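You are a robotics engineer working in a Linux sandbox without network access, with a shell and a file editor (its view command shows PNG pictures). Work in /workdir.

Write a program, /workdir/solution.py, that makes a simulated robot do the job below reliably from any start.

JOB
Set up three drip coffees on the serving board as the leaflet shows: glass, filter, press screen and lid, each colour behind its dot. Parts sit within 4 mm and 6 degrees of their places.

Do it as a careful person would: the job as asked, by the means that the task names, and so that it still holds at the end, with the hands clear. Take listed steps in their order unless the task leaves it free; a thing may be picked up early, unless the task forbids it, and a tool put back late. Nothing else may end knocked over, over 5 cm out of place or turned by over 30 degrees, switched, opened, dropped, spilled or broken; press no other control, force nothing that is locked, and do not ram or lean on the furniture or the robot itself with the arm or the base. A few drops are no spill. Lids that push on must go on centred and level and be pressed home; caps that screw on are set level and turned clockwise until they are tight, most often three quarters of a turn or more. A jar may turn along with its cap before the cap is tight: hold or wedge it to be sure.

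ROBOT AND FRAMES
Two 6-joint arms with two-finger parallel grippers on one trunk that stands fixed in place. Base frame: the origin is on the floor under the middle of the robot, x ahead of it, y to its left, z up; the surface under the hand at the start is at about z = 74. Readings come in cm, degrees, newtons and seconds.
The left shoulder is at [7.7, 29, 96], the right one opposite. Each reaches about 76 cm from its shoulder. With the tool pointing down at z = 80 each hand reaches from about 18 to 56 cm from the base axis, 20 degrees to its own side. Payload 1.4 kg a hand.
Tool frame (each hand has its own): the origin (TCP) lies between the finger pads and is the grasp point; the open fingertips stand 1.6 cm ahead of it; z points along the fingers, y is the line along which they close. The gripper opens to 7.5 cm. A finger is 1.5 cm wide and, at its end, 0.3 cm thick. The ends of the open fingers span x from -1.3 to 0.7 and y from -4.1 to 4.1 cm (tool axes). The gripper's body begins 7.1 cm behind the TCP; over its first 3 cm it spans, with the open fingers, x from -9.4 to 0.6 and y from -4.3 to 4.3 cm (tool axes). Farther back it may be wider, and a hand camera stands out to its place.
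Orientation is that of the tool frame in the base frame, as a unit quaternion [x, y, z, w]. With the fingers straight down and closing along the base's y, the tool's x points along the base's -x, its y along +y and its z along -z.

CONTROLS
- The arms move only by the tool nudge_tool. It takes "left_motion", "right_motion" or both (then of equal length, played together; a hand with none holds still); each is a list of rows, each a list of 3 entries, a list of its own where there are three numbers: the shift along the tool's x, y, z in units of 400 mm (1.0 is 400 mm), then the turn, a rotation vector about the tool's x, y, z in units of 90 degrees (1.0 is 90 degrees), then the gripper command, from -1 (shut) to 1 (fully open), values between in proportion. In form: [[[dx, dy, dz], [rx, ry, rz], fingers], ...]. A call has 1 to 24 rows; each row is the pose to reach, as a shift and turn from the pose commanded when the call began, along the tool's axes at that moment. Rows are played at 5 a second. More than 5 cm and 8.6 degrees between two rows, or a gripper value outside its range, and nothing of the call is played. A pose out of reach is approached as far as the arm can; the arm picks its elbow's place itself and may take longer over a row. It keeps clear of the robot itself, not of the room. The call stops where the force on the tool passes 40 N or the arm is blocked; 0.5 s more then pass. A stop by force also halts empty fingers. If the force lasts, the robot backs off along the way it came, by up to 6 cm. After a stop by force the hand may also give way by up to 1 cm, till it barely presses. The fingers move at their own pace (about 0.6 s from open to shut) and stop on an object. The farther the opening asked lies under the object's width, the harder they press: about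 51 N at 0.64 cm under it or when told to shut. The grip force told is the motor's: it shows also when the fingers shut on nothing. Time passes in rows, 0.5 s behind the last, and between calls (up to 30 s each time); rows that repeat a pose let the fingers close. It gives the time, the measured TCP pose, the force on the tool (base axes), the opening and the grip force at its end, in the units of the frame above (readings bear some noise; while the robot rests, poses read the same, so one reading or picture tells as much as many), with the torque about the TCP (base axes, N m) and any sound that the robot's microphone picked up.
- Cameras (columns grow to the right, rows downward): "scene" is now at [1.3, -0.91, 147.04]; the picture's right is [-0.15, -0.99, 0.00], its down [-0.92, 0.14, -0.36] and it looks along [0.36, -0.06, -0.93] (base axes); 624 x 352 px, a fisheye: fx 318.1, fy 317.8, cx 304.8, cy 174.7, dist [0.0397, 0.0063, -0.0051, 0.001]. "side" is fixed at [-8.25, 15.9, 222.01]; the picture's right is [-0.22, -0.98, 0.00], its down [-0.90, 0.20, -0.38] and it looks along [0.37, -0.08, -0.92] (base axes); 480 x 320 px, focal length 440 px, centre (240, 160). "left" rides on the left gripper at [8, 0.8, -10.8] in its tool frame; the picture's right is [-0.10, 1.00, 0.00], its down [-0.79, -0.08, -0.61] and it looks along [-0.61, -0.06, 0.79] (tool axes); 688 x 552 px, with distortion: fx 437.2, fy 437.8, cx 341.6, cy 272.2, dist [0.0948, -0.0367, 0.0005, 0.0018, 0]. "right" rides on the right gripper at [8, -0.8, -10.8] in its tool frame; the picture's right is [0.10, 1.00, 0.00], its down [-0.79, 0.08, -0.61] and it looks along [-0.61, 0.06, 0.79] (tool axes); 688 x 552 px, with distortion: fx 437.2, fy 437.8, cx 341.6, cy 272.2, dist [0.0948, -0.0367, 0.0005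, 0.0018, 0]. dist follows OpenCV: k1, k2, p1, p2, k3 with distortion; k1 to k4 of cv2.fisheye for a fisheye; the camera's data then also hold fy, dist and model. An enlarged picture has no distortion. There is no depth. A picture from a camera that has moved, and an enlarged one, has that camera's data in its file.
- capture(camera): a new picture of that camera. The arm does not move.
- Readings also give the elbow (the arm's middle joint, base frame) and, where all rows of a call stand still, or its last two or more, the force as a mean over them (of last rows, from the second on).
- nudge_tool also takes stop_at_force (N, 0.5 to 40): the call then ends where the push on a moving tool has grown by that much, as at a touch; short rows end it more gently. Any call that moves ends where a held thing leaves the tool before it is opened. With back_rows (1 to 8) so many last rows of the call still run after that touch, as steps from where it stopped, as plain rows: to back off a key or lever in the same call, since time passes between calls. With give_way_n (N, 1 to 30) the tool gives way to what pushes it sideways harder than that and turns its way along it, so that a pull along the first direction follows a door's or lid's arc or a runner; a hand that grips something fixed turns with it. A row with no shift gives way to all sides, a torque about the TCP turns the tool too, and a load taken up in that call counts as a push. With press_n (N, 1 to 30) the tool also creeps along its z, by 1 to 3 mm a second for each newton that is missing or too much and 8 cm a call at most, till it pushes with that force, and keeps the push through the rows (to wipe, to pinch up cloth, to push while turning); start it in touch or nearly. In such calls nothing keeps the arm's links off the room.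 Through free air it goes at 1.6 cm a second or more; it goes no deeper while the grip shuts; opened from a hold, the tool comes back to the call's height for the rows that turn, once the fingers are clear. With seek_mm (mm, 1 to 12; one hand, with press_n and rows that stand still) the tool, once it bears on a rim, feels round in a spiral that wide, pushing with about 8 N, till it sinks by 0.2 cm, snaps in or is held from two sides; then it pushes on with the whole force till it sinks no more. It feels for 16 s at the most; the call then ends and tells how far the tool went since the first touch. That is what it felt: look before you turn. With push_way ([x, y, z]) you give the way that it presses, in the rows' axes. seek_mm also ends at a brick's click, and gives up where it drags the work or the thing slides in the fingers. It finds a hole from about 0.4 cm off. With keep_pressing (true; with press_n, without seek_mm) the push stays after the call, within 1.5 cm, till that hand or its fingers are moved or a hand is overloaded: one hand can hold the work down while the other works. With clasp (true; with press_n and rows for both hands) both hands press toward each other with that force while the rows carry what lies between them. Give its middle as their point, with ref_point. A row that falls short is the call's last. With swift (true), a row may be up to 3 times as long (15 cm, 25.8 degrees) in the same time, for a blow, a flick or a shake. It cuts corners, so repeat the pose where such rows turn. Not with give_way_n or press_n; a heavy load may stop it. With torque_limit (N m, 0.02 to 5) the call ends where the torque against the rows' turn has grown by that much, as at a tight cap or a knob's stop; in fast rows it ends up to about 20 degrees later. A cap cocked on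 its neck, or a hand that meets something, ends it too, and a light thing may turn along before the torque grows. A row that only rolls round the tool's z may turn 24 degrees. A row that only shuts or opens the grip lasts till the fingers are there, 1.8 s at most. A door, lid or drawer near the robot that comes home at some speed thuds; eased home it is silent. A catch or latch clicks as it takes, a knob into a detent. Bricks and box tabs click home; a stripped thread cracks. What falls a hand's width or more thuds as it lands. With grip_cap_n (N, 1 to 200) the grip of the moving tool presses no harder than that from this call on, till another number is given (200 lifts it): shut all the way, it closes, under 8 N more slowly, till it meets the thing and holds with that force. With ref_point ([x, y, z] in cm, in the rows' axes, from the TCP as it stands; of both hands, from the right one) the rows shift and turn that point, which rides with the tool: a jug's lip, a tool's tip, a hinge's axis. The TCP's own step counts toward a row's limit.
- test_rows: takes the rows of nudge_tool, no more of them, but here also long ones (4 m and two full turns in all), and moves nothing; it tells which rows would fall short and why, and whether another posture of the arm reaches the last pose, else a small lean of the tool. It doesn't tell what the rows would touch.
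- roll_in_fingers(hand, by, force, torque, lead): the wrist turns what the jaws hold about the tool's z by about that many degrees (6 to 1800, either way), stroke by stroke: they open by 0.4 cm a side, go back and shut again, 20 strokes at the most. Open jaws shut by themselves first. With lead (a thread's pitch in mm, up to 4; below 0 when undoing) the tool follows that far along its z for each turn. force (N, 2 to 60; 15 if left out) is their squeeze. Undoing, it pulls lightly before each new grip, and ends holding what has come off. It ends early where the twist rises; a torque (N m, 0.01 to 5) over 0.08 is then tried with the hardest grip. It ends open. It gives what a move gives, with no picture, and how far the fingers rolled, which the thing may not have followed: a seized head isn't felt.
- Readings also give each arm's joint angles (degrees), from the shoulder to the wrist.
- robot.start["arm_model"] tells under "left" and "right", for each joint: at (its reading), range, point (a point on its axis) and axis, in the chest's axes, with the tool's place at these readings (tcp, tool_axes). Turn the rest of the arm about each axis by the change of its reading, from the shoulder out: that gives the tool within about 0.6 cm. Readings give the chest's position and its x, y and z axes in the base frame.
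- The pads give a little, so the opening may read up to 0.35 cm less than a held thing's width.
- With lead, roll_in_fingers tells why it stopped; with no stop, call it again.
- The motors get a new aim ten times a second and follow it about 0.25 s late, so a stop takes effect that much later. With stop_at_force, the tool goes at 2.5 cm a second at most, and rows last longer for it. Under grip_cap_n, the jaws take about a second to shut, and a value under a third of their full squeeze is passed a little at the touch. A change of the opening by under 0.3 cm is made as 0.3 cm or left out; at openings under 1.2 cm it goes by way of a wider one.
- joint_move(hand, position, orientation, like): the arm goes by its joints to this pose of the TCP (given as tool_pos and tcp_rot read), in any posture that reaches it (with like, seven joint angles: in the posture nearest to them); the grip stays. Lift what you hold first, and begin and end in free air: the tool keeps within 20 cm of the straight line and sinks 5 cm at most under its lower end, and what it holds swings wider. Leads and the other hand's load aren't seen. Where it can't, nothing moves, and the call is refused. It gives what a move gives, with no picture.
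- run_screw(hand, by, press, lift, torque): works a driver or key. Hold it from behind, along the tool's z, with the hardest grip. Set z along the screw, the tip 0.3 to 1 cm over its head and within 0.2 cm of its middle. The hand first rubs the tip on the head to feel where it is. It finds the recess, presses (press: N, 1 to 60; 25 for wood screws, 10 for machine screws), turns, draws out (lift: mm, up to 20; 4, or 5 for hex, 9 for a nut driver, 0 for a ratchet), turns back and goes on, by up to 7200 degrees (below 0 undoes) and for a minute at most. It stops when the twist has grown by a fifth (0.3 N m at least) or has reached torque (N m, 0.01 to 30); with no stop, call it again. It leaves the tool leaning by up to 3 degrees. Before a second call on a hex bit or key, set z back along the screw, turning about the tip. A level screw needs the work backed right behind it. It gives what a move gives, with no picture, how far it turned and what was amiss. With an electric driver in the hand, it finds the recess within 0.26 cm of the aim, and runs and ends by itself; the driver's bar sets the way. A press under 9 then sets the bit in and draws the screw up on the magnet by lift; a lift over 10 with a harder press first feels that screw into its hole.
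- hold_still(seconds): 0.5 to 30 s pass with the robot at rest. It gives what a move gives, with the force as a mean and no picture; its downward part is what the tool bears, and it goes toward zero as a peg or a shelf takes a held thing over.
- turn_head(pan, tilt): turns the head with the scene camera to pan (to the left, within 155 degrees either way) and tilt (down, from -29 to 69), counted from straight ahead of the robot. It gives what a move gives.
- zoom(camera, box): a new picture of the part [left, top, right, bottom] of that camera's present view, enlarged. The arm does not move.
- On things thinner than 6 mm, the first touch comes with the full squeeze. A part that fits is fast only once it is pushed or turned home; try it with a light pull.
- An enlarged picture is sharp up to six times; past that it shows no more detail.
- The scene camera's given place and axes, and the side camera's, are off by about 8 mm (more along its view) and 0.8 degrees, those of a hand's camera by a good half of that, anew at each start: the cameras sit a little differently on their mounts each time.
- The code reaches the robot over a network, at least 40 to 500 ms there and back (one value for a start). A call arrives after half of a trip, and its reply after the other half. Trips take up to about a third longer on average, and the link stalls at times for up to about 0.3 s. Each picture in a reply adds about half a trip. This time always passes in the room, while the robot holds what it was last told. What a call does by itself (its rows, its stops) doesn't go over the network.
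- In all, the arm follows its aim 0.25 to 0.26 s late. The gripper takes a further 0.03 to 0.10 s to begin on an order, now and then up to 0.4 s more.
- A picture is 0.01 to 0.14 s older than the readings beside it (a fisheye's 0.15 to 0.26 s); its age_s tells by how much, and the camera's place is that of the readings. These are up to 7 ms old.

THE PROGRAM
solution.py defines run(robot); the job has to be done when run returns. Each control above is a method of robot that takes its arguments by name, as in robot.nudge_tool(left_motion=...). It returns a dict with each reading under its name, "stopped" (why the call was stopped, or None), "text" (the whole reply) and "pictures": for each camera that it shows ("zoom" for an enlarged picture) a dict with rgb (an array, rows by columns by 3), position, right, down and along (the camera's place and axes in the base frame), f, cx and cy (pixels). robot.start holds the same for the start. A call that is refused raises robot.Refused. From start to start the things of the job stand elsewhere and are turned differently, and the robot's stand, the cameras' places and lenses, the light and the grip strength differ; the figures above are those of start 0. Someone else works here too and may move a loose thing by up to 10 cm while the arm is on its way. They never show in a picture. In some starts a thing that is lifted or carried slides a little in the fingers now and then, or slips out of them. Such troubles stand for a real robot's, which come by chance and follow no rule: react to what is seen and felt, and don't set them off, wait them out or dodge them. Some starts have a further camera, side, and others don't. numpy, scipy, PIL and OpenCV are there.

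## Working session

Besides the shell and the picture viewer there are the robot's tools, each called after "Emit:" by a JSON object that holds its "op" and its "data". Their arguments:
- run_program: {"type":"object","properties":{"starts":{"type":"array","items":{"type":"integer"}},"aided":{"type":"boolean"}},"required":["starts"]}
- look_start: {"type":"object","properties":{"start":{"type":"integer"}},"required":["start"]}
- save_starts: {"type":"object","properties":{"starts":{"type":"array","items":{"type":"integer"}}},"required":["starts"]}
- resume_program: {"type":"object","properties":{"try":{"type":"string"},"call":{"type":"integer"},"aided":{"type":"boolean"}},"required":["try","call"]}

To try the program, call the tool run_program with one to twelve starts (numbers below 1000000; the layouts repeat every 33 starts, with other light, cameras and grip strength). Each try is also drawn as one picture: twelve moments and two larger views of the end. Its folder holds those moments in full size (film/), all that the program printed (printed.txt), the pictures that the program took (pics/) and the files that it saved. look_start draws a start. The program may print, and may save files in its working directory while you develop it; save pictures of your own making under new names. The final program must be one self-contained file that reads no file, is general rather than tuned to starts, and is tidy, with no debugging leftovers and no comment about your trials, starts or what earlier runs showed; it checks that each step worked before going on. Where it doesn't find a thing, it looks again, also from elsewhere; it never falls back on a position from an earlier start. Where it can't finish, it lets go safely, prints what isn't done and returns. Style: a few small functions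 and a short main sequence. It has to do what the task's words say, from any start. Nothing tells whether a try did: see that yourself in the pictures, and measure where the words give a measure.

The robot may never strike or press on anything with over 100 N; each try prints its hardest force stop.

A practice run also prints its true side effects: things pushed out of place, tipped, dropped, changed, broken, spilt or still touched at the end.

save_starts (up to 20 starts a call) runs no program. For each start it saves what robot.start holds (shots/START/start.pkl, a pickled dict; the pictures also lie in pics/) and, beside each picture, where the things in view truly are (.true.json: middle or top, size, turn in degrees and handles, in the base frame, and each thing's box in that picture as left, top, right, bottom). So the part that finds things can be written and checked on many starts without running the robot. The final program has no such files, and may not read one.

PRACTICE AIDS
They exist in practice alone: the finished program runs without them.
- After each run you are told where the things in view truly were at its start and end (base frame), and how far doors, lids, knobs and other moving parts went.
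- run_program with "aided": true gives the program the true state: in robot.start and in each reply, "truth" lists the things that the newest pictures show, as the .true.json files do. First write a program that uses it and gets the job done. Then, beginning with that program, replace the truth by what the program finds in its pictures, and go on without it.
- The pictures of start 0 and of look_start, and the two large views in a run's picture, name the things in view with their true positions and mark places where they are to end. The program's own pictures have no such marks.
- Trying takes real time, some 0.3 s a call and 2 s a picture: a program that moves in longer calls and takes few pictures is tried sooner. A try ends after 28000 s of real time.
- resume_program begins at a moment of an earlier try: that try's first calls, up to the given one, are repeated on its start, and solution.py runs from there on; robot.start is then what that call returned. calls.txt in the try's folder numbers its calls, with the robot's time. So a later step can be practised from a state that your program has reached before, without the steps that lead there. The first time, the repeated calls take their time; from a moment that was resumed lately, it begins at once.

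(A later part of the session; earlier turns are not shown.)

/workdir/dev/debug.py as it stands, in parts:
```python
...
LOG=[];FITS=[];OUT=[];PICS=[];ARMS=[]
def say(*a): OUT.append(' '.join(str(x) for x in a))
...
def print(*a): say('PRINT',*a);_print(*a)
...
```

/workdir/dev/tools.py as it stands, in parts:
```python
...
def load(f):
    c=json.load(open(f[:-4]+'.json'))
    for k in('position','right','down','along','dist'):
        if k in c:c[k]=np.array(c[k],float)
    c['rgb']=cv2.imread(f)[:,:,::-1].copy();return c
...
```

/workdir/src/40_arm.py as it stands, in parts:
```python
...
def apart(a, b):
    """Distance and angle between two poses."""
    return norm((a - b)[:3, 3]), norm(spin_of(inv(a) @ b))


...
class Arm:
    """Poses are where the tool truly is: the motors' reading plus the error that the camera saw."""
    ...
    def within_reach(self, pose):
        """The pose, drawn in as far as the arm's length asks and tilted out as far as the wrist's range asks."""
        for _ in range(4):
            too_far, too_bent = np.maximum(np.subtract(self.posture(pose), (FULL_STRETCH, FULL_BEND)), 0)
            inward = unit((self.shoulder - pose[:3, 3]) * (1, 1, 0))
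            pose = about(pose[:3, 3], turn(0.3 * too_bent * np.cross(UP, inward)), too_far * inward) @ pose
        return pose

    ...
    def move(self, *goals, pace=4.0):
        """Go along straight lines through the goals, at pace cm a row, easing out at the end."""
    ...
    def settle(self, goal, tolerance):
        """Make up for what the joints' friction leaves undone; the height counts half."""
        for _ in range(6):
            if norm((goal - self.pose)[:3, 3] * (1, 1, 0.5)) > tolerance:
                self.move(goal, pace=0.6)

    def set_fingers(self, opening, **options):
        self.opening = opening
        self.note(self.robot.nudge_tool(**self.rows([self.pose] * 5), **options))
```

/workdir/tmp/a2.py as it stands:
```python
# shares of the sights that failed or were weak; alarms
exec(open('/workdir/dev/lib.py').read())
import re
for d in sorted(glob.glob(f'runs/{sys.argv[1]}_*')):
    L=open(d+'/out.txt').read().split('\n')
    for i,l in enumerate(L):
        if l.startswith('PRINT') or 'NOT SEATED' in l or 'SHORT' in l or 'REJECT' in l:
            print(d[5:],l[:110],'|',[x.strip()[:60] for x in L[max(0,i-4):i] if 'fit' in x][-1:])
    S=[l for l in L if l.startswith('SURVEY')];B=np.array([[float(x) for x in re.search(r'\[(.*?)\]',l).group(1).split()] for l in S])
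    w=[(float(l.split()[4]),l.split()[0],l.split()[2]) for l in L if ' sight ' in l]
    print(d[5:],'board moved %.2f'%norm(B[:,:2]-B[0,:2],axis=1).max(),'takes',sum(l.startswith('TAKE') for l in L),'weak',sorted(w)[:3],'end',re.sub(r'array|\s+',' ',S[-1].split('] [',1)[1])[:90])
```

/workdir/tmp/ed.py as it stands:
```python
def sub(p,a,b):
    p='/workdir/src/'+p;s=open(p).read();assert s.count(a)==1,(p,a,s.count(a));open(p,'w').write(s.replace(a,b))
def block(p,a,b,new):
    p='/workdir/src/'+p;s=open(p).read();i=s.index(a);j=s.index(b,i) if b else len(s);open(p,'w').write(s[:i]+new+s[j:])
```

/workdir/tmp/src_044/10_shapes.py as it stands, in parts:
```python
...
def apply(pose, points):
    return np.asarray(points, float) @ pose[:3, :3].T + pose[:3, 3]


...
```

```bash
cd /workdir; cat > tmp/d2.py <<'E'
import pickle,sys,glob,numpy as np
from scipy.spatial.transform import Rotation as R
np.set_printoptions(precision=2,suppress=True,linewidth=200)
rows=[]
for run in sys.argv[1:]:
  for d in sorted(glob.glob(f'runs/{run}_start*')):
    D=pickle.load(open(d+'/log.pkl','rb'));prev={};hist={'left':[],'right':[]}
    for e in D['log']:
        if e['name']=='nudge_tool':
            h='left' if 'left_motion' in e['args'] else 'right'
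            if h in prev:
                m=e['args'][h+'_motion'];row=m[-1];Rm=R.from_quat(prev[h][1]);q=R.from_quat(e[h+'_tcp_rot'])
                cmd=Rm.apply(np.array(row[0])*40);got=np.array(e[h+'_tool_pos'])-prev[h][0]
                if np.linalg.norm(cmd)<1e-3 and row[2]>-1 and prev[h][3]>10:
                    small=[]
                    for c,g in hist[h][::-1]:
                        if np.linalg.norm(c)>1.0 and c[2]<-0.85 and len(small)>=0 and abs(c[2])>2*np.linalg.norm(c[:2]): break
                        small.append((c,g))
                        if len(small)>8: break
                    rows.append((np.linalg.norm(got),d[5:],e['n'],round(prev[h][2],1),got,(q*Rm.inv()).as_rotvec(degrees=True),len(small),sum((c-g for c,g in small),np.zeros(3)),e[h+'_joint angles'][3]))
                hist[h].append((cmd,got))
        for h in('left','right'):
            if h+'_tool_pos' in e: prev[h]=(np.array(e[h+'_tool_pos']),e[h+'_tcp_rot'],e[h+'_finger_gap'],e[h+'_finger_force'])
rows.sort(key=lambda r:-r[0])
for r in rows[:25]: print('%.2f'%r[0],*r[1:])
j=np.array([r[0] for r in rows]);print(len(j),np.percentile(j,[50,80,90,95,99]))
print(np.bincount([r[6] for r in rows]))
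E
python3 tmp/d2.py 046; python3 tmp/d2.py 045 | tail -16
```

```text
4.04 046_start117 55 5.4 [-2.51  1.68 -2.69] [4.48 6.92 0.01] 6 [-2.8   1.76 -2.97] 24.3
0.64 046_start100 77 5.6 [-0.46  0.25 -0.37] [ 0.58  0.86 -0.24] 6 [-0.73  0.38 -0.51] 98.4
0.39 046_start119 53 5.5 [-0.1   0.2  -0.32] [0.95 0.02 0.19] 6 [-0.47  0.49 -0.71] 72.3
0.29 046_start111 29 5.5 [ 0.15 -0.2   0.15] [-0.39 -0.4  -0.08] 2 [-0.06  0.06 -0.07] 67.2
0.28 046_start100 29 5.4 [0.24 0.08 0.11] [ 0.14 -0.43 -0.13] 1 [ 0.04 -0.09 -0.03] 90.4
0.27 046_start105 27 5.4 [0.2  0.17 0.06] [ 0.34 -0.55  0.39] 0 [0. 0. 0.] 98.9
0.26 046_start114 67 5.6 [ 0.25 -0.03  0.07] [-0.3  -0.56  0.06] 0 [0. 0. 0.] 105.0
0.24 046_start111 95 5.4 [ 0.08 -0.08  0.21] [-0.25  0.13  0.19] 8 [ 0.25 -0.1   0.51] 52.0
0.23 046_start100 249 1.4 [0.06 0.15 0.16] [-0.02 -0.12 -0.25] 6 [0.25 0.07 0.21] 56.7
0.22 046_start118 75 5.5 [ 0.19 -0.07  0.09] [ 0.09 -0.27 -0.09] 1 [ 0.   -0.06  0.  ] 96.3
0.22 046_start117 100 5.6 [ 0.14 -0.07  0.15] [-0.01 -0.25  0.06] 0 [0. 0. 0.] 53.2
0.21 046_start100 268 1.4 [ 0.03  0.02 -0.21] [-0.05 -0.27 -0.01] 6 [ 0.27  0.16 -0.1 ] 81.6
0.21 046_start111 115 5.3 [ 0.11 -0.04  0.17] [-0.09 -0.09  0.22] 7 [ 0.3  -0.18  0.41] 77.3
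0.21 046_start99 75 5.6 [ 0.18 -0.09  0.04] [-0.31 -0.31  0.05] 0 [0. 0. 0.] 99.7
0.19 046_start101 31 5.6 [ 0.15 -0.05  0.11] [-0.16 -0.33  0.1 ] 2 [ 0.17  0.15 -0.02] 55.7
0.19 046_start111 70 5.5 [ 0.13 -0.13  0.04] [0. 0. 0.] 1 [-0.03  0.05 -0.03] 96.7
0.19 046_start102 27 5.5 [0.17 0.06 0.05] [ 0.1  -0.46 -0.01] 0 [0. 0. 0.] 94.7
0.18 046_start118 275 1.4 [0.1  0.04 0.15] [ 0.07  0.04 -0.35] 8 [ 0.18 -0.17  0.35] 80.2
0.18 046_start114 222 1.3 [0.1  0.12 0.09] [0.45 0.12 0.42] 1 [0.07 0.04 0.02] 84.5
0.18 046_start100 50 5.6 [ 0.09 -0.15  0.02] [-0.2   0.2   0.07] 0 [0. 0. 0.] 83.8
0.17 046_start117 299 1.4 [-0.03  0.02 -0.17] [-0.12 -0.16 -0.19] 6 [-0.02  0.07 -0.12] 56.2
0.17 046_start100 164 1.3 [-0.06  0.01 -0.16] [-0.37  0.07 -0.34] 0 [0. 0. 0.] 95.2
0.17 046_start103 184 1.3 [0.13 0.01 0.11] [0.32 0.1  0.08] 0 [0. 0. 0.] 67.6
0.17 046_start118 121 5.4 [ 0.13 -0.09  0.06] [-0.07 -0.24 -0.02] 6 [ 0.01 -0.25  0.54] 73.9
0.16 046_start105 100 5.4 [-0.1   0.   -0.13] [0.06 0.14 0.03] 9 [-0.32  0.08 -0.34] 58.8
147 [0.09 0.15 0.19 0.24 0.53]
[27 24 17  3  2  0 27 15 12 20]
0.23 045_start79 269 1.4 [-0.04 -0.11 -0.2 ] [-0.11  0.08 -0.12] 9 [ 0.16 -0.26  0.  ] 57.4
0.22 045_start73 147 5.3 [-0.19  0.05 -0.1 ] [0.06 0.24 0.01] 9 [-0.25  0.03 -0.12] 92.8
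0.21 045_start97 28 5.5 [ 0.2   0.07 -0.03] [ 0.03 -0.84 -0.24] 0 [0. 0. 0.] 105.0
0.21 045_start97 99 5.3 [ 0.12 -0.04  0.17] [0. 0. 0.] 8 [ 0.13 -0.1   0.25] 54.8
0.20 045_start96 28 5.5 [ 0.19  0.04 -0.04] [ 0.03 -0.73 -0.  ] 0 [0. 0. 0.] 83.8
0.20 045_start82 32 5.5 [-0.11 -0.06 -0.15] [-0.05 -0.24 -0.14] 3 [-0.3  -0.21 -0.12] 102.2
0.20 045_start73 242 1.4 [-0.11 -0.02 -0.16] [-0.06 -0.17 -0.01] 7 [ 0.1  -0.15  0.32] 62.5
0.19 045_start73 102 5.5 [-0.03  0.   -0.19] [0. 0. 0.] 8 [ 0.14 -0.01  0.28] 59.8
0.19 045_start96 246 1.3 [ 0.11 -0.09  0.12] [-0.08 -0.02 -0.14] 0 [0. 0. 0.] 77.1
0.18 045_start71 271 1.4 [-0.12  0.   -0.14] [-0.07 -0.16 -0.01] 7 [-0.    0.03  0.01] 60.5
0.18 045_start96 115 5.5 [ 0.11 -0.06  0.13] [-0.3  -0.43 -0.3 ] 7 [ 0.22 -0.05  0.41] 55.7
0.18 045_start74 72 5.6 [ 0.03 -0.09 -0.15] [ 0.09 -0.62  0.06] 0 [0. 0. 0.] 99.5
0.18 045_start83 31 5.5 [-0.15 -0.05 -0.08] [-0.25  0.08 -0.08] 2 [ 0.03  0.05 -0.04] 72.8
0.18 045_start83 133 5.4 [ 0.15 -0.07  0.06] [-0.41 -0.34  0.04] 0 [0. 0. 0.] 151.0
159 [0.09 0.16 0.2  0.24 0.33]
[39 18 15  8  5  4 18 15 23 14]
```

```bash
cd /workdir; cp -r src tmp/src_046; cat > tmp/e1.py <<'E'
exec(open('tmp/ed.py').read())
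sub('40_arm.py','''        """Make up for what the joints' friction leaves undone; the height counts half."""
        for _ in range(6):
            if norm((goal - self.pose)[:3, 3] * (1, 1, 0.5)) > tolerance:
                self.move(goal, pace=0.6)
''','''        """Make up for what the joints' friction leaves undone; the height counts half.

        Where something holds the tool back, the push that has built up is taken off again.
        """
        asked = self.pose
        for _ in range(6):
            if norm((goal - self.pose)[:3, 3] * (1, 1, 0.5)) < tolerance:
                break
            asked = asked @ inv(self.pose) @ self.within_reach(goal)
            self.move(goal, pace=0.6)
            if apart(asked, self.pose)[0] > 1.0:
                self.move(self.pose @ inv(asked) @ self.pose, pace=0.6)
                break
''')
E
python3 tmp/e1.py; cat >> dev/debug.py <<'E'
_settle=Arm.settle
def settle(self,goal,tol):
    n=len(LOG);_settle(self,goal,tol)
    if len(LOG)>n: say('        settle',sys._getframe(1).f_code.co_name,len(LOG)-n,(goal-self.pose)[:3,3],'EASED' if np.linalg.norm(np.array(LOG[-1]['args'][self.name+'_motion'][-1][0])*40)>0.95 and len(LOG)-n>1 else '')
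Arm.settle=settle
E
./build.sh
```

```text
(no output)
```

Emit:
{"op": "run_program", "data": {"starts": [117,120,121,122,123,124,125,126,127,128,129,131]}}

```text
start 117: the program ran to its end; ended at 549 s after 309 calls; force stops 0; side effects: none; picture: runs/047_start117/film.png
truly, at the start (base frame, cm): coffee glass middle [45.1, 19.2, 77.8], turned -123.0 degrees; coffee filter middle [50.4, 33.3, 76.9], turned -103.0 degrees; press screen middle [38.4, -14.2, 75.6], turned -76.0 degrees; filter lid middle [47.1, -46.4, 75.4], turned -58.0 degrees; coffee glass middle [59.0, 19.7, 77.8], turned 170.0 degrees; coffee filter middle [63.8, 30.7, 76.9], turned -85.0 degrees; press screen middle [58.5, -25.7, 75.6], turned 112.0 degrees; filter lid middle [55.8, -35.3, 75.4], turned -91.0 degrees; coffee glass middle [40.4, 31.5, 77.8], turned 163.0 degrees; coffee filter middle [52.4, 44.9, 76.9], turned -62.0 degrees; press screen middle [48.7, -33.2, 75.6], turned -93.0 degrees; filter lid middle [69.5, -40.1, 75.4], turned -73.0 degrees
truly, at the end (base frame, cm): coffee glass middle [54.9, -13.5, 79.0], turned -155.0 degrees; coffee filter middle [54.8, 7.5, 85.0], turned -133.0 degrees; press screen middle [54.8, 7.6, 86.1], turned -44.0 degrees; filter lid middle [54.8, 7.5, 88.7], turned 1.0 degrees; coffee glass middle [54.8, 7.3, 79.0], turned 157.0 degrees; coffee filter middle [54.8, -3.1, 85.0], turned -143.0 degrees; press screen middle [54.8, -13.6, 86.1], turned 126.0 degrees; filter lid middle [54.8, -2.9, 88.7], turned -53.0 degrees; coffee glass middle [54.7, -3.2, 79.0], turned 119.0 degrees; coffee filter middle [54.9, -13.6, 85.0], turned -155.0 degrees; press screen middle [54.9, -3.1, 86.1], turned -61.0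 degrees; filter lid middle [54.8, -13.6, 88.7], turned -46.0 degrees
Looking again: the glass is not where it was.
Looking again: the board is not where it was.
calls 309 pics 105 cpu 104

start 120: the program ran to its end; ended at 403 s after 265 calls; force stops 0; side effects: none; picture: runs/047_start120/film.png
truly, at the start (base frame, cm): coffee glass middle [36.3, 14.6, 77.8], turned -89.0 degrees; coffee filter middle [44.8, 44.3, 76.9], turned -70.0 degrees; press screen middle [41.4, -18.1, 75.6], turned -104.0 degrees; filter lid middle [40.8, -42.4, 75.4], turned -66.0 degrees; coffee glass middle [53.3, 24.7, 77.8], turned -94.0 degrees; coffee filter middle [64.4, 32.7, 76.9], turned -123.0 degrees; press screen middle [54.8, -20.2, 75.6], turned -71.0 degrees; filter lid middle [61.9, -29.4, 75.4], turned -83.0 degrees; coffee glass middle [44.4, 29.9, 77.8], turned -101.0 degrees; coffee filter middle [58.3, 48.2, 76.9], turned -107.0 degrees; press screen middle [45.4, -32.3, 75.6], turned -119.0 degrees; filter lid middle [60.3, -38.2, 75.4], turned -82.0 degrees; serving board middle [48.7, 2.0, 75.1], turned -90.0 degrees; leaflet middle [71.7, 0.9, 87.3], turned -86.0 degrees
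truly, at the end (base frame, cm): coffee glass middle [49.8, -8.6, 79.0], turned -122.0 degrees; coffee filter middle [49.7, 12.5, 85.0], turned -113.0 degrees; press screen middle [49.6, 12.5, 86.1], turned -71.0 degrees; filter lid middle [49.7, 12.6, 88.7], turned -1.0 degrees; coffee glass middle [49.8, 12.4, 79.0], turned -109.0 degrees; coffee filter middle [49.7, 2.0, 85.0], turned -159.0 degrees; press screen middle [49.7, -8.4, 86.1], turned -56.0 degrees; filter lid middle [49.7, 2.1, 88.7], turned -46.0 degrees; coffee glass middle [49.7, 1.8, 79.0], turned -137.0 degrees; coffee filter middle [49.7, -8.5, 85.0], turned 168.0 degrees; press screen middle [49.7, 2.1, 86.1], turned -79.0 degrees; filter lid middle [49.6, -8.4, 88.7], turned -47.0 degrees
calls 265 pics 90 cpu 73

start 121: the program ran to its end; ended at 435 s after 286 calls; force stops 0; side effects: none; picture: runs/047_start121/film.png
truly, at the start (base frame, cm): coffee glass middle [36.2, 14.8, 77.8], turned -119.0 degrees; coffee filter middle [33.9, 35.9, 76.9], turned -99.0 degrees; press screen middle [34.3, -16.5, 75.6], turned 131.0 degrees; filter lid middle [41.5, -43.6, 75.4], turned -70.0 degrees; coffee glass middle [56.8, 23.5, 77.8], turned -64.0 degrees; coffee filter middle [57.9, 35.3, 76.9], turned -94.0 degrees; press screen middle [50.8, -21.8, 75.6], turned 108.0 degrees; filter lid middle [51.4, -30.0, 75.4], turned -74.0 degrees; coffee glass middle [46.8, 24.2, 77.8], turned -55.0 degrees; coffee filter middle [68.4, 39.6, 76.9], turned -80.0 degrees; press screen middle [43.2, -28.5, 75.6], turned -121.0 degrees; filter lid middle [58.5, -39.4, 75.4], turned -107.0 degrees; serving board middle [48.7, 2.0, 75.1], turned -90.0 degrees; leaflet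 middle [74.6, -11.3, 87.3], turned -87.0 degrees
truly, at the end (base frame, cm): coffee glass middle [49.8, -8.6, 79.0], turned -154.0 degrees; coffee filter middle [49.7, 12.5, 85.0], turned -134.0 degrees; press screen middle [49.7, 12.6, 86.1], turned 168.0 degrees; filter lid middle [49.7, 12.6, 88.7], turned -4.0 degrees; coffee glass middle [49.8, 12.5, 79.0], turned -79.0 degrees; coffee filter middle [49.8, 2.1, 85.0], turned -134.0 degrees; press screen middle [49.9, 2.1, 86.1], turned 134.0 degrees; filter lid middle [49.8, 2.2, 88.7], turned -36.0 degrees; coffee glass middle [49.7, 2.0, 79.0], turned -81.0 degrees; coffee filter middle [49.7, -8.4, 85.0], turned -106.0 degrees; press screen middle [49.7, -8.4, 86.1], turned -97.0 degrees; filter lid middle [49.7, -8.4, 88.7], turned -70.0 degrees
calls 286 pics 90 cpu 71

start 122: the program ran to its end; ended at 615 s after 312 calls; force stops 0; side effects: none; picture: runs/047_start122/film.png
truly, at the start (base frame, cm): coffee glass middle [32.1, 16.5, 77.8], turned -85.0 degrees; coffee filter middle [36.8, 47.0, 76.9], turned -97.0 degrees; press screen middle [37.9, -16.7, 75.6], turned -119.0 degrees; filter lid middle [43.0, -39.8, 75.4], turned -72.0 degrees; coffee glass middle [43.7, 22.8, 77.8], turned -87.0 degrees; coffee filter middle [61.0, 34.0, 76.9], turned -89.0 degrees; press screen middle [55.8, -19.9, 75.6], turned -96.0 degrees; filter lid middle [57.6, -32.9, 75.4], turned 93.0 degrees; coffee glass middle [35.1, 26.7, 77.8], turned -69.0 degrees; coffee filter middle [53.0, 46.3, 76.9], turned -52.0 degrees; press screen middle [45.1, -26.1, 75.6], turned -116.0 degrees; filter lid middle [54.7, -44.9, 75.4], turned -108.0 degrees; serving board middle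 [48.7, 2.0, 75.1], turned -90.0 degrees
truly, at the end (base frame, cm): coffee glass middle [49.7, -8.5, 79.0], turned -123.0 degrees; coffee filter middle [49.6, 12.4, 85.0], turned -147.0 degrees; press screen middle [49.7, 12.4, 86.1], turned -86.0 degrees; filter lid middle [49.7, 12.4, 88.7], turned -14.0 degrees; coffee glass middle [49.7, 12.5, 79.0], turned -97.0 degrees; coffee filter middle [49.7, 2.0, 85.0], turned -124.0 degrees; press screen middle [49.7, -8.3, 86.1], turned -80.0 degrees; filter lid middle [49.6, 2.0, 88.7], turned 131.0 degrees; coffee glass middle [49.6, 1.9, 79.0], turned -95.0 degrees; coffee filter middle [49.7, -8.4, 85.0], turned -126.0 degrees; press screen middle [49.6, 2.0, 86.1], turned -80.0 degrees; filter lid middle [49.7, -8.5, 88.7], turned -66.0 degrees
Looking again: the screen is not where it was.
Looking again: the filter is not where it was.
calls 312 pics 103 cpu 88

start 123: the program ran to its end; ended at 515 s after 285 calls; force stops 0; side effects: none; picture: runs/047_start123/film.png
truly, at the start (base frame, cm): coffee glass middle [33.2, 15.1, 77.8], turned -64.0 degrees; coffee filter middle [42.3, 44.2, 76.9], turned -117.0 degrees; press screen middle [45.4, -19.8, 75.6], turned -29.0 degrees; filter lid middle [44.5, -33.8, 75.4], turned -125.0 degrees; coffee glass middle [59.1, 24.7, 77.8], turned -156.0 degrees; coffee filter middle [56.0, 34.9, 76.9], turned -93.0 degrees; press screen middle [53.7, -21.2, 75.6], turned -99.0 degrees; filter lid middle [54.7, -31.4, 75.4], turned -112.0 degrees; coffee glass middle [44.5, 23.0, 77.8], turned -88.0 degrees; coffee filter middle [69.5, 40.3, 76.9], turned -110.0 degrees; press screen middle [37.3, -18.8, 75.6], turned -60.0 degrees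; filter lid middle [43.6, -44.2, 75.4], turned -113.0 degrees; serving board middle [48.7, 2.0, 75.1], turned -90.0 degrees
truly, at the end (base frame, cm): coffee glass middle [49.7, -8.5, 79.0], turned -99.0 degrees; coffee filter middle [49.6, 12.5, 85.0], turned -161.0 degrees; press screen middle [49.7, -8.5, 86.1], turned -18.0 degrees; filter lid middle [49.7, 12.4, 88.7], turned -74.0 degrees; coffee glass middle [49.6, 1.9, 79.0], turned 175.0 degrees; coffee filter middle [49.6, 2.1, 85.0], turned -132.0 degrees; press screen middle [49.7, 2.0, 86.1], turned -73.0 degrees; filter lid middle [49.6, 2.1, 88.7], turned -70.0 degrees; coffee glass middle [49.7, 12.4, 79.0], turned -99.0 degrees; coffee filter middle [49.6, -8.6, 85.0], turned -132.0 degrees; press screen middle [49.6, 12.5, 86.1], turned -24.0 degrees; filter lid middle [49.5, -8.5, 88.7], turned -68.0 degrees
calls 285 pics 91 cpu 70

start 124: the program ran to its end; ended at 559 s after 318 calls; force stops 0; side effects: none; picture: runs/047_start124/film.png
truly, at the start (base frame, cm): coffee glass middle [44.6, 19.7, 77.8], turned -86.0 degrees; coffee filter middle [41.5, 37.7, 76.9], turned -86.0 degrees; press screen middle [39.4, -18.7, 75.6], turned -31.0 degrees; filter lid middle [37.7, -44.2, 75.4], turned -55.0 degrees; coffee glass middle [57.0, 19.4, 77.8], turned -109.0 degrees; coffee filter middle [60.6, 30.0, 76.9], turned -90.0 degrees; press screen middle [55.5, -23.4, 75.6], turned -108.0 degrees; filter lid middle [48.1, -32.1, 75.4], turned -61.0 degrees; coffee glass middle [50.9, 29.5, 77.8], turned -79.0 degrees; coffee filter middle [55.4, 43.2, 76.9], turned -95.0 degrees; press screen middle [39.8, -29.8, 75.6], turned -98.0 degrees; filter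 lid middle [61.4, -38.4, 75.4], turned -122.0 degrees; serving board middle [53.7, -3.0, 75.1], turned -90.0 degrees
truly, at the end (base frame, cm): coffee glass middle [54.7, -13.6, 79.0], turned -119.0 degrees; coffee filter middle [54.6, 7.4, 85.0], turned -124.0 degrees; press screen middle [54.7, 7.5, 86.1], turned 0.0 degrees; filter lid middle [54.6, 7.5, 88.7], turned 8.0 degrees; coffee glass middle [54.7, -3.0, 79.0], turned -133.0 degrees; coffee filter middle [54.7, -2.9, 85.0], turned -125.0 degrees; press screen middle [54.7, -13.3, 86.1], turned -145.0 degrees; filter lid middle [54.8, -2.8, 88.7], turned -27.0 degrees; coffee glass middle [54.6, 7.3, 79.0], turned -104.0 degrees; coffee filter middle [54.7, -13.5, 85.0], turned 175.0 degrees; press screen middle [54.7, -2.8, 86.1], turned -70.0 degrees; filter lid middle [54.7, -13.5, 88.7], turned -94.0 degrees
calls 318 pics 95 cpu 78

start 125: the program ran to its end; ended at 474 s after 290 calls; force stops 0; side effects: none; picture: runs/047_start125/film.png
truly, at the start (base frame, cm): coffee glass middle [37.0, 25.0, 77.8], turned -55.0 degrees; coffee filter middle [32.7, 43.2, 76.9], turned -152.0 degrees; press screen middle [36.2, -10.6, 75.6], turned 29.0 degrees; filter lid middle [41.3, -36.0, 75.4], turned -77.0 degrees; coffee glass middle [60.0, 25.0, 77.8], turned 141.0 degrees; coffee filter middle [54.5, 36.9, 76.9], turned -88.0 degrees; press screen middle [54.9, -21.0, 75.6], turned 79.0 degrees; filter lid middle [55.3, -30.0, 75.4], turned -108.0 degrees; coffee glass middle [49.9, 24.0, 77.8], turned -125.0 degrees; coffee filter middle [55.6, 47.9, 76.9], turned 165.0 degrees; press screen middle [36.5, -24.5, 75.6], turned -95.0 degrees; filter lid middle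 [51.6, -41.5, 75.4], turned -73.0 degrees; serving board middle [48.7, 2.0, 75.1], turned -90.0 degrees
truly, at the end (base frame, cm): coffee glass middle [49.7, -8.6, 79.0], turned -84.0 degrees; coffee filter middle [49.7, 12.5, 85.0], turned 160.0 degrees; press screen middle [49.5, 12.5, 86.1], turned 60.0 degrees; filter lid middle [49.7, 12.5, 88.7], turned -24.0 degrees; coffee glass middle [49.7, 12.5, 79.0], turned 124.0 degrees; coffee filter middle [49.7, 1.9, 85.0], turned -129.0 degrees; press screen middle [49.8, 2.1, 86.1], turned 102.0 degrees; filter lid middle [49.7, 2.1, 88.7], turned -70.0 degrees; coffee glass middle [49.6, 1.8, 79.0], turned -150.0 degrees; coffee filter middle [49.6, -8.5, 85.0], turned 115.0 degrees; press screen middle [49.6, -8.4, 86.1], turned -79.0 degrees; filter lid middle [49.5, -8.5, 88.7], turned -33.0 degrees
calls 290 pics 91 cpu 71

start 126: the program ran to its end; ended at 479 s after 296 calls; force stops 0; side effects: none; picture: runs/047_start126/film.png
truly, at the start (base frame, cm): coffee glass middle [41.9, 15.0, 77.8], turned -83.0 degrees; coffee filter middle [39.7, 39.6, 76.9], turned -141.0 degrees; press screen middle [43.4, -23.2, 75.6], turned -173.0 degrees; filter lid middle [44.3, -43.1, 75.4], turned -92.0 degrees; coffee glass middle [62.1, 18.9, 77.8], turned -101.0 degrees; coffee filter middle [59.0, 29.3, 76.9], turned -79.0 degrees; press screen middle [55.8, -26.0, 75.6], turned -103.0 degrees; filter lid middle [56.7, -35.7, 75.4], turned -106.0 degrees; coffee glass middle [43.1, 26.9, 77.8], turned 149.0 degrees; coffee filter middle [54.9, 48.0, 76.9], turned 28.0 degrees; press screen middle [41.2, -34.9, 75.6], turned -57.0 degrees; filter lid middle [70.2, -46.5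, 75.4], turned -72.0 degrees
truly, at the end (base frame, cm): coffee glass middle [54.7, -13.4, 79.0], turned -114.0 degrees; coffee filter middle [54.6, 7.6, 85.0], turned 178.0 degrees; press screen middle [54.7, -13.4, 86.1], turned -164.0 degrees; filter lid middle [54.6, 7.7, 88.7], turned -35.0 degrees; coffee glass middle [54.5, 7.4, 79.0], turned -103.0 degrees; coffee filter middle [54.7, -2.9, 85.0], turned -113.0 degrees; press screen middle [54.7, -3.0, 86.1], turned -77.0 degrees; filter lid middle [54.7, -2.9, 88.7], turned -71.0 degrees; coffee glass middle [54.7, -2.8, 79.0], turned 122.0 degrees; coffee filter middle [54.7, -13.5, 85.0], turned -68.0 degrees; press screen middle [54.7, 7.6, 86.1], turned -14.0 degrees; filter lid middle [54.7, -13.4, 88.7], turned -38.0 degrees
Looking again: the glass is not where it was.
calls 296 pics 99 cpu 96

start 127: the program ran to its end; ended at 417 s after 269 calls; force stops 0; side effects: none; picture: runs/047_start127/film.png
truly, at the start (base frame, cm): coffee glass middle [40.2, 22.9, 77.8], turned -92.0 degrees; coffee filter middle [46.0, 46.9, 76.9], turned -95.0 degrees; press screen middle [41.6, -18.3, 75.6], turned -107.0 degrees; filter lid middle [35.7, -28.2, 75.4], turned -98.0 degrees; coffee glass middle [49.6, 23.4, 77.8], turned -126.0 degrees; coffee filter middle [65.8, 33.0, 76.9], turned -73.0 degrees; press screen middle [59.8, -22.2, 75.6], turned -89.0 degrees; filter lid middle [55.8, -32.5, 75.4], turned -108.0 degrees; coffee glass middle [46.6, 34.1, 77.8], turned -123.0 degrees; coffee filter middle [62.1, 48.7, 76.9], turned -81.0 degrees; press screen middle [44.2, -28.1, 75.6], turned 69.0 degrees; filter lid middle [53.6, -45.9, 75.4], turned -78.0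 degrees; serving board middle [48.7, 2.0, 75.1], turned -90.0 degrees
truly, at the end (base frame, cm): coffee glass middle [49.7, -8.7, 79.0], turned -122.0 degrees; coffee filter middle [49.6, 12.5, 85.0], turned -142.0 degrees; press screen middle [49.7, 12.5, 86.1], turned -73.0 degrees; filter lid middle [49.5, 12.4, 88.7], turned -55.0 degrees; coffee glass middle [49.8, 12.5, 79.0], turned -139.0 degrees; coffee filter middle [49.6, 2.0, 85.0], turned -109.0 degrees; press screen middle [49.6, -8.5, 86.1], turned -71.0 degrees; filter lid middle [49.6, 2.1, 88.7], turned -71.0 degrees; coffee glass middle [49.7, 1.9, 79.0], turned -162.0 degrees; coffee filter middle [49.6, -8.6, 85.0], turned -154.0 degrees; press screen middle [49.6, 2.0, 86.1], turned 103.0 degrees; filter lid middle [49.6, -8.5, 88.7], turned -32.0 degrees
calls 269 pics 90 cpu 73

start 128: the program ran to its end; ended at 465 s after 279 calls; force stops 0; side effects: none; picture: runs/047_start128/film.png
truly, at the start (base frame, cm): coffee glass middle [34.3, 18.8, 77.8], turned -102.0 degrees; coffee filter middle [40.4, 38.6, 76.9], turned -101.0 degrees; press screen middle [37.2, -26.2, 75.6], turned -74.0 degrees; filter lid middle [37.2, -40.6, 75.4], turned -107.0 degrees; coffee glass middle [58.4, 18.1, 77.8], turned -64.0 degrees; coffee filter middle [58.5, 29.5, 76.9], turned -95.0 degrees; press screen middle [56.4, -27.6, 75.6], turned -90.0 degrees; filter lid middle [54.4, -37.7, 75.4], turned -71.0 degrees; coffee glass middle [43.6, 26.5, 77.8], turned -121.0 degrees; coffee filter middle [55.0, 42.2, 76.9], turned -167.0 degrees; press screen middle [46.2, -25.2, 75.6], turned -17.0 degrees; filter lid middle [55.6, -48.3, 75.4], turned -99.0 degrees
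truly, at the end (base frame, cm): coffee glass middle [49.9, -13.5, 79.0], turned -141.0 degrees; coffee filter middle [49.8, 7.6, 85.0], turned -143.0 degrees; press screen middle [49.7, -13.4, 86.1], turned -60.0 degrees; filter lid middle [49.7, 7.7, 88.7], turned -52.0 degrees; coffee glass middle [49.8, 7.6, 79.0], turned -78.0 degrees; coffee filter middle [49.8, -2.9, 85.0], turned -131.0 degrees; press screen middle [49.8, -3.1, 86.1], turned -59.0 degrees; filter lid middle [49.7, -2.9, 88.7], turned -29.0 degrees; coffee glass middle [49.8, -3.0, 79.0], turned -157.0 degrees; coffee filter middle [49.8, -13.4, 85.0], turned 167.0 degrees; press screen middle [49.8, 7.6, 86.1], turned 13.0 degrees; filter lid middle [49.7, -13.4, 88.7], turned -58.0 degrees
calls 279 pics 90 cpu 71

start 129: the program ran to its end; ended at 545 s after 306 calls; force stops 0; side effects: none; picture: runs/047_start129/film.png
truly, at the start (base frame, cm): coffee glass middle [37.2, 12.0, 77.8], turned -94.0 degrees; coffee filter middle [39.9, 33.2, 76.9], turned -119.0 degrees; press screen middle [41.7, -25.5, 75.6], turned -109.0 degrees; filter lid middle [38.7, -40.5, 75.4], turned -83.0 degrees; coffee glass middle [61.1, 18.7, 77.8], turned -80.0 degrees; coffee filter middle [65.3, 28.9, 76.9], turned -106.0 degrees; press screen middle [54.3, -24.9, 75.6], turned -92.0 degrees; filter lid middle [66.2, -33.3, 75.4], turned -16.0 degrees; coffee glass middle [38.9, 20.5, 77.8], turned -92.0 degrees; coffee filter middle [58.2, 46.3, 76.9], turned -63.0 degrees; press screen middle [49.6, -31.7, 75.6], turned 165.0 degrees; filter lid middle [52.1, -49.7, 75.4], turned -55.0 degrees; serving board middle [53.7, -3.0, 75.1], turned -90.0 degrees
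truly, at the end (base frame, cm): coffee glass middle [54.8, -13.4, 79.0], turned -125.0 degrees; coffee filter middle [54.9, 7.4, 85.0], turned -146.0 degrees; press screen middle [54.7, -2.8, 86.1], turned -88.0 degrees; filter lid middle [54.9, 7.4, 88.7], turned -28.0 degrees; coffee glass middle [54.8, 7.5, 79.0], turned -92.0 degrees; coffee filter middle [54.7, -2.9, 85.0], turned -137.0 degrees; press screen middle [54.7, -13.4, 86.1], turned -80.0 degrees; filter lid middle [54.8, -2.8, 88.7], turned 16.0 degrees; coffee glass middle [54.7, -3.1, 79.0], turned -96.0 degrees; coffee filter middle [54.8, -13.5, 85.0], turned -156.0 degrees; press screen middle [55.0, 7.4, 86.1], turned -150.0 degrees; filter lid middle [54.8, -13.5, 88.7], turned -14.0 degrees
Looking again: the glass is not where it was.
calls 306 pics 99 cpu 94

start 131: the program ran to its end; ended at 477 s after 291 calls; force stops 0; side effects: none; picture: runs/047_start131/film.png
truly, at the start (base frame, cm): coffee glass middle [36.4, 19.3, 77.8], turned -77.0 degrees; coffee filter middle [37.1, 45.8, 76.9], turned -99.0 degrees; press screen middle [34.7, -16.5, 75.6], turned -102.0 degrees; filter lid middle [40.9, -36.0, 75.4], turned -86.0 degrees; coffee glass middle [48.4, 25.1, 77.8], turned -91.0 degrees; coffee filter middle [59.9, 36.5, 76.9], turned -88.0 degrees; press screen middle [53.2, -17.6, 75.6], turned -2.0 degrees; filter lid middle [56.0, -32.6, 75.4], turned -80.0 degrees; coffee glass middle [38.1, 34.4, 77.8], turned 144.0 degrees; coffee filter middle [52.1, 50.1, 76.9], turned -100.0 degrees; press screen middle [47.4, -29.0, 75.6], turned -88.0 degrees; filter lid middle [47.3, -46.4, 75.4], turned -57.0 degrees; serving board middle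 [48.7, 2.0, 75.1], turned -90.0 degrees
truly, at the end (base frame, cm): coffee glass middle [49.7, -8.5, 79.0], turned -109.0 degrees; coffee filter middle [49.7, 12.5, 85.0], turned -148.0 degrees; press screen middle [49.7, 12.5, 86.1], turned -64.0 degrees; filter lid middle [49.8, 12.6, 88.7], turned -31.0 degrees; coffee glass middle [49.8, 2.0, 79.0], turned -118.0 degrees; coffee filter middle [49.6, 2.0, 85.0], turned -127.0 degrees; press screen middle [49.8, -8.6, 86.1], turned -63.0 degrees; filter lid middle [49.7, 2.0, 88.7], turned -41.0 degrees; coffee glass middle [49.7, 12.5, 79.0], turned 114.0 degrees; coffee filter middle [49.7, -8.5, 85.0], turned 171.0 degrees; press screen middle [49.7, 2.0, 86.1], turned -54.0 degrees; filter lid middle [49.8, -8.5, 88.7], turned -8.0 degrees
Looking again: the screen is not where it was.
calls 291 pics 94 cpu 81
```

```bash
cd /workdir; python3 tmp/a2.py 047 | cut -c1-260; python3 tmp/d2.py 047 | sed -n '1,8p;26,30p'; grep -c EASED runs/047_*/out.txt
```

```text
047_start117 PRINT Looking again: the glass is not where it was. | ['fit49 sight glass share 0.24 m 0.21 [ 1.77  0.73 -2.67] [-4.']
047_start117 PRINT Looking again: the board is not where it was. | ['fit92 sight board share 0.34 m 0.29 [1.63 0.08 0.36] [0.6 0.']
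047_start117 board moved 0.07 takes 14 weak [(0.24, 'fit49', 'glass'), (0.34, 'fit92', 'board'), (0.39, 'fit31', 'glass')] end 4, 4, 4] [ ([0.13, 0.01]),  ([0.11, 0.14]),  ([ 0.12, -0.07])] missing [] off-table []
047_start120 board moved 0.03 takes 12 weak [(0.51, 'fit68', 'board'), (0.53, 'fit44', 'glass'), (0.55, 'fit159', 'screen')] end 4, 4, 4] [ ([-0. , 0.11]),  ([-0.01, 0.1 ]),  ([-0.04, 0.12])] missing [] off-table []
047_start121 board moved 0.02 takes 12 weak [(0.53, 'fit62', 'board'), (0.54, 'fit168', 'screen'), (0.54, 'fit250', 'filter')] end 4, 4, 4] [ ([0.03, 0.07]),  ([0.18, 0.2 ]),  ([0.03, 0.13])] missing [] off-table []
047_start122 PRINT Looking again: the screen is not where it was. | ['fit167 sight screen share 0.11 m 0.07 [2.47 1.68 2.44] [ 6.5']
047_start122 PRINT Looking again: the filter is not where it was. | ['fit224 sight filter share 0.30 m 0.27 [-0.28 -0.21  0.26] [ ']
047_start122 board moved 0.06 takes 14 weak [(0.11, 'fit167', 'screen'), (0.3, 'fit224', 'filter'), (0.46, 'fit213', 'screen')] end 4, 4, 4] [ ([-0.02, -0.14]),  ([-0.09, -0. ]),  ([ 0.02, -0.01])] missing [] off-table []
047_start123 board moved 0.02 takes 12 weak [(0.48, 'fit161', 'screen'), (0.5, 'fit176', 'screen'), (0.51, 'fit247', 'filter')] end 4, 4, 4] [ ([-0.04, -0.1 ]),  ([-0.1 , 0.08]),  ([-0.21, 0.02])] missing [] off-table []
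047_start124 board moved 0.02 takes 13 weak [(0.39, 'fit31', 'glass'), (0.47, 'fit213', 'screen'), (0.49, 'fit200', 'screen')] end 4, 4, 4] [ ([-0.06, 0.01]),  ([0.09, 0.21]),  ([ 0.05, -0.02])] missing [] off-table []
047_start125 board moved 0.04 takes 12 weak [(0.48, 'fit186', 'screen'), (0.51, 'fit187', 'screen'), (0.52, 'fit31', 'glass')] end 4, 4, 4] [ ([-0.02, -0.03]),  ([0.09, 0.11]),  ([-0.14, 0.03])] missing [] off-table []
047_start126 PRINT Looking again: the glass is not where it was. | ['fit60 sight glass share 0.16 m 0.11 [ 3.27 -3.71  0.33] [-9.']
047_start126 board moved 0.07 takes 14 weak [(0.16, 'fit60', 'glass'), (0.47, 'fit91', 'glass'), (0.48, 'fit46', 'glass')] end 4, 4, 4] [ ([-0.11, 0.24]),  ([-0. , 0.12]),  ([0.01, 0.16])] missing [] off-table []
047_start127 209 t331 r rows 12 [ 31.69 -28.36  83.41] F [ 0.   1.7 -1.7] gap 4.49 0.0  SHORT  | ['fit225 seen_at lid share 0.39 m 0.35 [-0.13  0.09 -0.16] [1.']
047_start127 board moved 0.02 takes 12 weak [(0.51, 'fit125', 'glass'), (0.52, 'fit31', 'glass'), (0.53, 'fit169', 'screen')] end 4, 4, 4] [ ([-0.12, -0.11]),  ([-0.09, 0.09]),  ([-0.06, 0.02])] missing [] off-table []
047_start128 board moved 0.00 takes 12 weak [(0.49, 'fit167', 'screen'), (0.5, 'fit182', 'screen'), (0.5, 'fit252', 'filter')] end 4, 4, 4] [ ([0.01, 0.2 ]),  ([0.01, 0.08]),  ([0.03, 0.1 ])] missing [] off-table []
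047_start129 PRINT Looking again: the glass is not where it was. | ['fit43 sight glass share 0.19 m 0.16 [ 2.04 -3.3   2.39] [ 1.']
047_start129 board moved 0.04 takes 14 weak [(0.19, 'fit43', 'glass'), (0.45, 'fit74', 'glass'), (0.49, 'fit234', 'screen')] end 4, 4, 4] [ ([ 0.2 , -0.11]),  ([0.09, 0.22]),  ([0.14, 0.02])] missing [] off-table []
047_start131 PRINT Looking again: the screen is not where it was. | ['fit161 sight screen share 0.27 m 0.24 [ 2.56 -2.17  2.47] [-']
047_start131 board moved 0.01 takes 13 weak [(0.27, 'fit161', 'screen'), (0.45, 'fit192', 'screen'), (0.49, 'fit191', 'screen')] end 4, 4, 4] [ ([0.07, 0.07]),  ([0.04, 0.01]),  ([ 0.16, -0.03])] missing [] off-table []
0.37 047_start126 248 1.4 [0.12 0.1  0.33] [ 0.11 -0.12  0.16] 8 [ 0.27 -0.01  0.22] 56.0
0.34 047_start131 31 5.4 [0.21 0.09 0.25] [0. 0. 0.] 2 [ 0.03 -0.13  0.13] 98.4
0.32 047_start126 77 5.5 [ 0.21 -0.19  0.14] [-0.21 -0.44 -0.03] 0 [0. 0. 0.] 91.8
0.31 047_start131 99 5.3 [ 0.11 -0.09  0.28] [ 0.42 -0.13  0.16] 9 [ 0.23 -0.05  0.44] 59.9
0.28 047_start127 50 5.5 [ 0.21 -0.11  0.14] [-0.28 -0.26  0.32] 0 [0. 0. 0.] 81.7
0.26 047_start128 72 5.5 [ 0.19 -0.15  0.09] [-0.31 -0.75 -0.01] 1 [ 0.02 -0.05  0.04] 90.5
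0.26 047_start124 80 5.5 [ 0.21 -0.14  0.04] [-0.34 -0.18 -0.3 ] 1 [ 0.02  0.   -0.05] 66.9
0.24 047_start117 217 1.3 [0.11 0.03 0.21] [ 0.05 -0.21 -0.37] 1 [-0.01 -0.02  0.1 ] 69.3
149 [0.07 0.13 0.18 0.23 0.33]
[28 27 15  5  1  2 16 23 12 20]
runs/047_start117/out.txt:0
runs/047_start120/out.txt:0
runs/047_start121/out.txt:0
runs/047_start122/out.txt:0
runs/047_start123/out.txt:1
runs/047_start124/out.txt:0
runs/047_start125/out.txt:0
runs/047_start126/out.txt:0
runs/047_start127/out.txt:0
runs/047_start128/out.txt:0
runs/047_start129/out.txt:0
runs/047_start131/out.txt:0
```

```bash
cd /workdir; grep -B14 -A12 EASED runs/047_start123/out.txt | cut -c1-170; echo; grep -B24 -A3 "board is not" runs/047_start117/out.txt | cut -c1-170;  echo; grep -B22 -A3 "filter is not" runs/047_start122/out.txt | cut -c1-170
```

```text
204 t376 r rows 3 [49.47 -8.41 91.78] F [2.1 0.9 0.6] gap 1.29 18.0   
        settle lower_into 1 [-0.09 -0.02 -0.02] 
205 t378 r rows 8 [49.43 -8.42 88.24] F [-0.4 -0.6  1.9] gap 1.29 17.8   
      fit188 watch_hold screen share 0.00 m 0.00 [0. 0. 0.] [0. 0. 0.]
      fit189 watch_hold screen share 0.00 m 0.00 [0. 0. 0.] [0. 0. 0.]
      fit190 sight filter share 0.60 m 0.60 [ 0.03  0.07 -0.  ] [-0.2  0.1  0.2]
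        err [ 0.03 -0.04 -0.2 ] [-2.1 -0.3  1.9] 
207 t380 r rows 2 [49.55 -8.37 88.23] F [-4.9 -2.1  3.3] gap 1.29 17.8   
208 t381 r rows 2 [49.49 -8.27 88.25] F [-2.5 -1.9  4.6] gap 1.29 17.7   
209 t383 r rows 2 [49.64 -8.35 88.21] F [2.  2.3 5.8] gap 1.29 17.8   
210 t384 r rows 2 [49.6  -8.24 88.21] F [-6. -3.  3.] gap 1.29 18.0   
211 t385 r rows 2 [49.57 -8.24 88.21] F [1.9 0.9 7.1] gap 1.29 18.2   
212 t386 r rows 2 [49.6  -8.34 88.2 ] F [-2.6 -0.8  3. ] gap 1.29 18.0   
213 t388 r rows 3 [49.72 -8.28 88.26] F [2.9 1.4 5.4] gap 1.29 17.6   
        settle lower_into 7 [-0.29 -0.07 -0.12] EASED
  at release [0.33 0.08 0.2 ] [ 0.3 -0.7  0. ] 
214 t390 r rows 5 [49.71 -8.29 88.19] F [-0.8 -0.7  1.6] gap 2.1 0.0   
215 t391 r rows 4 [49.74 -8.28 92.41] F [ 0.1 -0.4 -1.3] gap 2.1 0.1   
216 t393 r rows 4 [ 46.13 -10.07  92.5 ] F [4.  1.8 0.6] gap 2.1 0.0   
      fit191 sight filter share 0.54 m 0.53 [-0.09 -0.11  0.02] [ 0.  -0.5 -0.7]
        err [ 0.22  0.04 -0.2 ] [-2.1  0.2  2.6] 
      fit192 put screen share 0.57 m 0.56 [-0.27 -0.23 -0.14] [-1.2  1.6  0. ]
  placed [ 0.05 -0.15  0.07] [-0.9  0.9 -0. ]
218 t399 r rows 21 [ 21.69 -47.88  98.23] F [ 3.1 -2.6  0.7] gap 2.1 0.0   
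      fit193 find_board board share 0.68 m 0.68 [-0.    0.01  0.01] [-0. -0. -0.]
      fit194 find_board board share 0.20 m 0.19 [-0.16  0.02 -0.  ] [-0.  -0.  -2.6]
      fit195 find_board board share 0.75 m 0.75 [ 0.14 -0.09  0.01] [ 0.  -0.   0.3]

      fit83 watch_hold glass share 0.48 m 0.48 [ 0.06  0.   -0.08] [ 0.1 -0.  -0.1]
      fit84 sight board share 0.70 m 0.69 [-0.26  0.28 -0.41] [1.3 3.3 0.7]
        err [-0.41 -0.    0.32] [-1.3 -3.3 -0.7] 
 53 t107 l rows 4 [54.36 -2.41 82.82] F [ 2.7 -1.2  0.2] gap 5.59 20.9   
      fit85 watch_hold glass share 0.47 m 0.47 [ 0.  0. -0.] [-0. -0.  0.]
      fit86 watch_hold glass share 0.50 m 0.49 [ 0.01 -0.    0.08] [-0.1  0.6  0.1]
      fit87 watch_hold glass share 0.49 m 0.49 [ 0.01 -0.    0.08] [-0.1  0.6  0.1]
      fit88 sight board share 0.70 m 0.70 [-0.03 -0.09  0.07] [ 0.1 -0.   0. ]
        err [-0.37  0.09  0.25] [-1.3 -3.3 -0.7] 
 55 t110 l rows 3 [54.4  -2.5  81.82] F [10.5 -6.9 -1.2] gap 5.59 21.6   
 56 t111 l rows 2 [54.54 -2.54 81.98] F [-3.3  2.2 -0.7] gap 5.59 21.0   
        settle lower_into 2 [-0.04  0.02  0.01] 
 57 t112 l rows 4 [54.5  -2.52 80.88] F [-0.9  0.7 -0.3] gap 5.59 21.4   
      fit89 watch_hold glass share 0.51 m 0.46 [0.04 0.   0.04] [-0.1  0.6  0. ]
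      fit90 watch_hold glass share 0.57 m 0.57 [-0.1   0.   -0.11] [ 0.  -1.6 -0. ]
      fit91 sight board share 0.63 m 0.62 [ 0.13  0.08 -0.03] [-0.1 -0.1  0. ]
        err [-0.49  0.01  0.28] [-1.3 -3.3 -0.7] 
 59 t114 l rows 2 [54.65 -2.55 80.7 ] F [-3.6  2.5  0.7] gap 5.59 21.4   
        settle lower_into 1 [ 0.07  0.04 -0.09] 
  at release [-0.03 -0.07  0.17] [-0.4 -0.4 -0. ] 
 60 t116 l rows 5 [54.77 -2.54 80.7 ] F [ 2.8 -2.5  1.8] gap 7.48 0.2   
 61 t118 l rows 4 [54.26 -2.29 84.78] F [ 7.2 -3.9 -1.6] gap 7.48 0.2   
 62 t119 l rows 4 [50.97 -0.04 84.93] F [-1.7  1.4 -2.8] gap 7.48 0.0   
      fit92 sight board share 0.34 m 0.29 [1.63 0.08 0.36] [0.6 0.  1.4]
PRINT Looking again: the board is not where it was.
 64 t126 l rows 24 [25.79 44.53 97.55] F [-2.4 -1.9 -2. ] gap 7.48 0.0   
 65 t127 l rows 3 [22.55 47.89 97.72] F [-0.4 -0.6 -0.7] gap 7.48 0.0   
      fit93 find_board board share 0.68 m 0.68 [ 0.08 -0.02  0.01] [ 0. -0. -0.]

202 t403 r rows 5 [ 55.45 -19.98  77.24] F [-0.6 -0.9 -0.6] gap 1.29 20.4   
203 t405 r rows 4 [ 55.34 -19.95  81.43] F [ 1.3  0.2 -2.4] gap 1.29 20.5   
PUT [51.15 -7.84 84.53] head 26
204 t408 r rows 11 [47.38 -9.64 95.08] F [8.7 3.4 1.2] gap 1.29 20.0   
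      fit214 watch_hold screen share 0.37 m 0.32 [-0.07  0.01 -0.02] [-0.2  0.5  0.1]
      fit215 watch_hold screen share 0.47 m 0.45 [-0.02 -0.03  0.18] [ 0.9  4.4 -0.5]
      fit216 watch_hold screen share 0.47 m 0.46 [-0.02 -0.03  0.18] [ 0.9  4.5 -0.5]
      fit217 sight filter share 0.60 m 0.60 [-0.18  0.11 -0.06] [-0.2 -0.3  0.2]
        err [1.63 0.53 0.03] [-0.4 -0.5  3.5] 
206 t411 r rows 3 [48.74 -8.87 92.68] F [4.4 1.4 0.7] gap 1.29 20.2   
      fit218 watch_hold screen share 0.47 m 0.47 [ 0.01  0.   -0.  ] [ 0.   0.2 -0. ]
      fit219 watch_hold screen share 0.47 m 0.47 [ 0.02 -0.   -0.03] [ 0.1  0.4 -0. ]
      fit220 watch_hold screen share 0.47 m 0.47 [ 0.02 -0.   -0.02] [ 0.   0.4 -0. ]
      fit221 sight filter share 0.64 m 0.64 [ 0.03 -0.02 -0.06] [ 0.3  0.1 -0. ]
        err [1.57 0.6  0.08] [-0.7 -0.6  3.5] 
208 t415 r rows 3 [48.8  -8.76 92.  ] F [-3.6 -1.  -1.3] gap 1.27 20.1   
209 t416 r rows 2 [48.69 -8.87 91.67] F [6.8 3.  0.1] gap 1.27 20.0   
        settle lower_into 2 [ 0.05 -0.02  0.14] 
210 t418 r rows 7 [48.92 -8.8  88.5 ] F [1.1 0.6 1.6] gap 1.29 20.7   
      fit222 watch_hold screen share 0.00 m 0.00 [0. 0. 0.] [0. 0. 0.]
      fit223 watch_hold screen share 0.00 m 0.00 [0. 0. 0.] [0. 0. 0.]
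      fit224 sight filter share 0.30 m 0.27 [-0.28 -0.21  0.26] [ 0.  -0.1  0.1]
PRINT Looking again: the filter is not where it was.
      fit225 watch_hold screen share 0.00 m 0.00 [0. 0. 0.] [0. 0. 0.]
      fit226 watch_hold screen share 0.00 m 0.00 [0. 0. 0.] [0. 0. 0.]
      fit227 watch_hold screen share 0.00 m 0.00 [0. 0. 0.] [0. 0. 0.]
```

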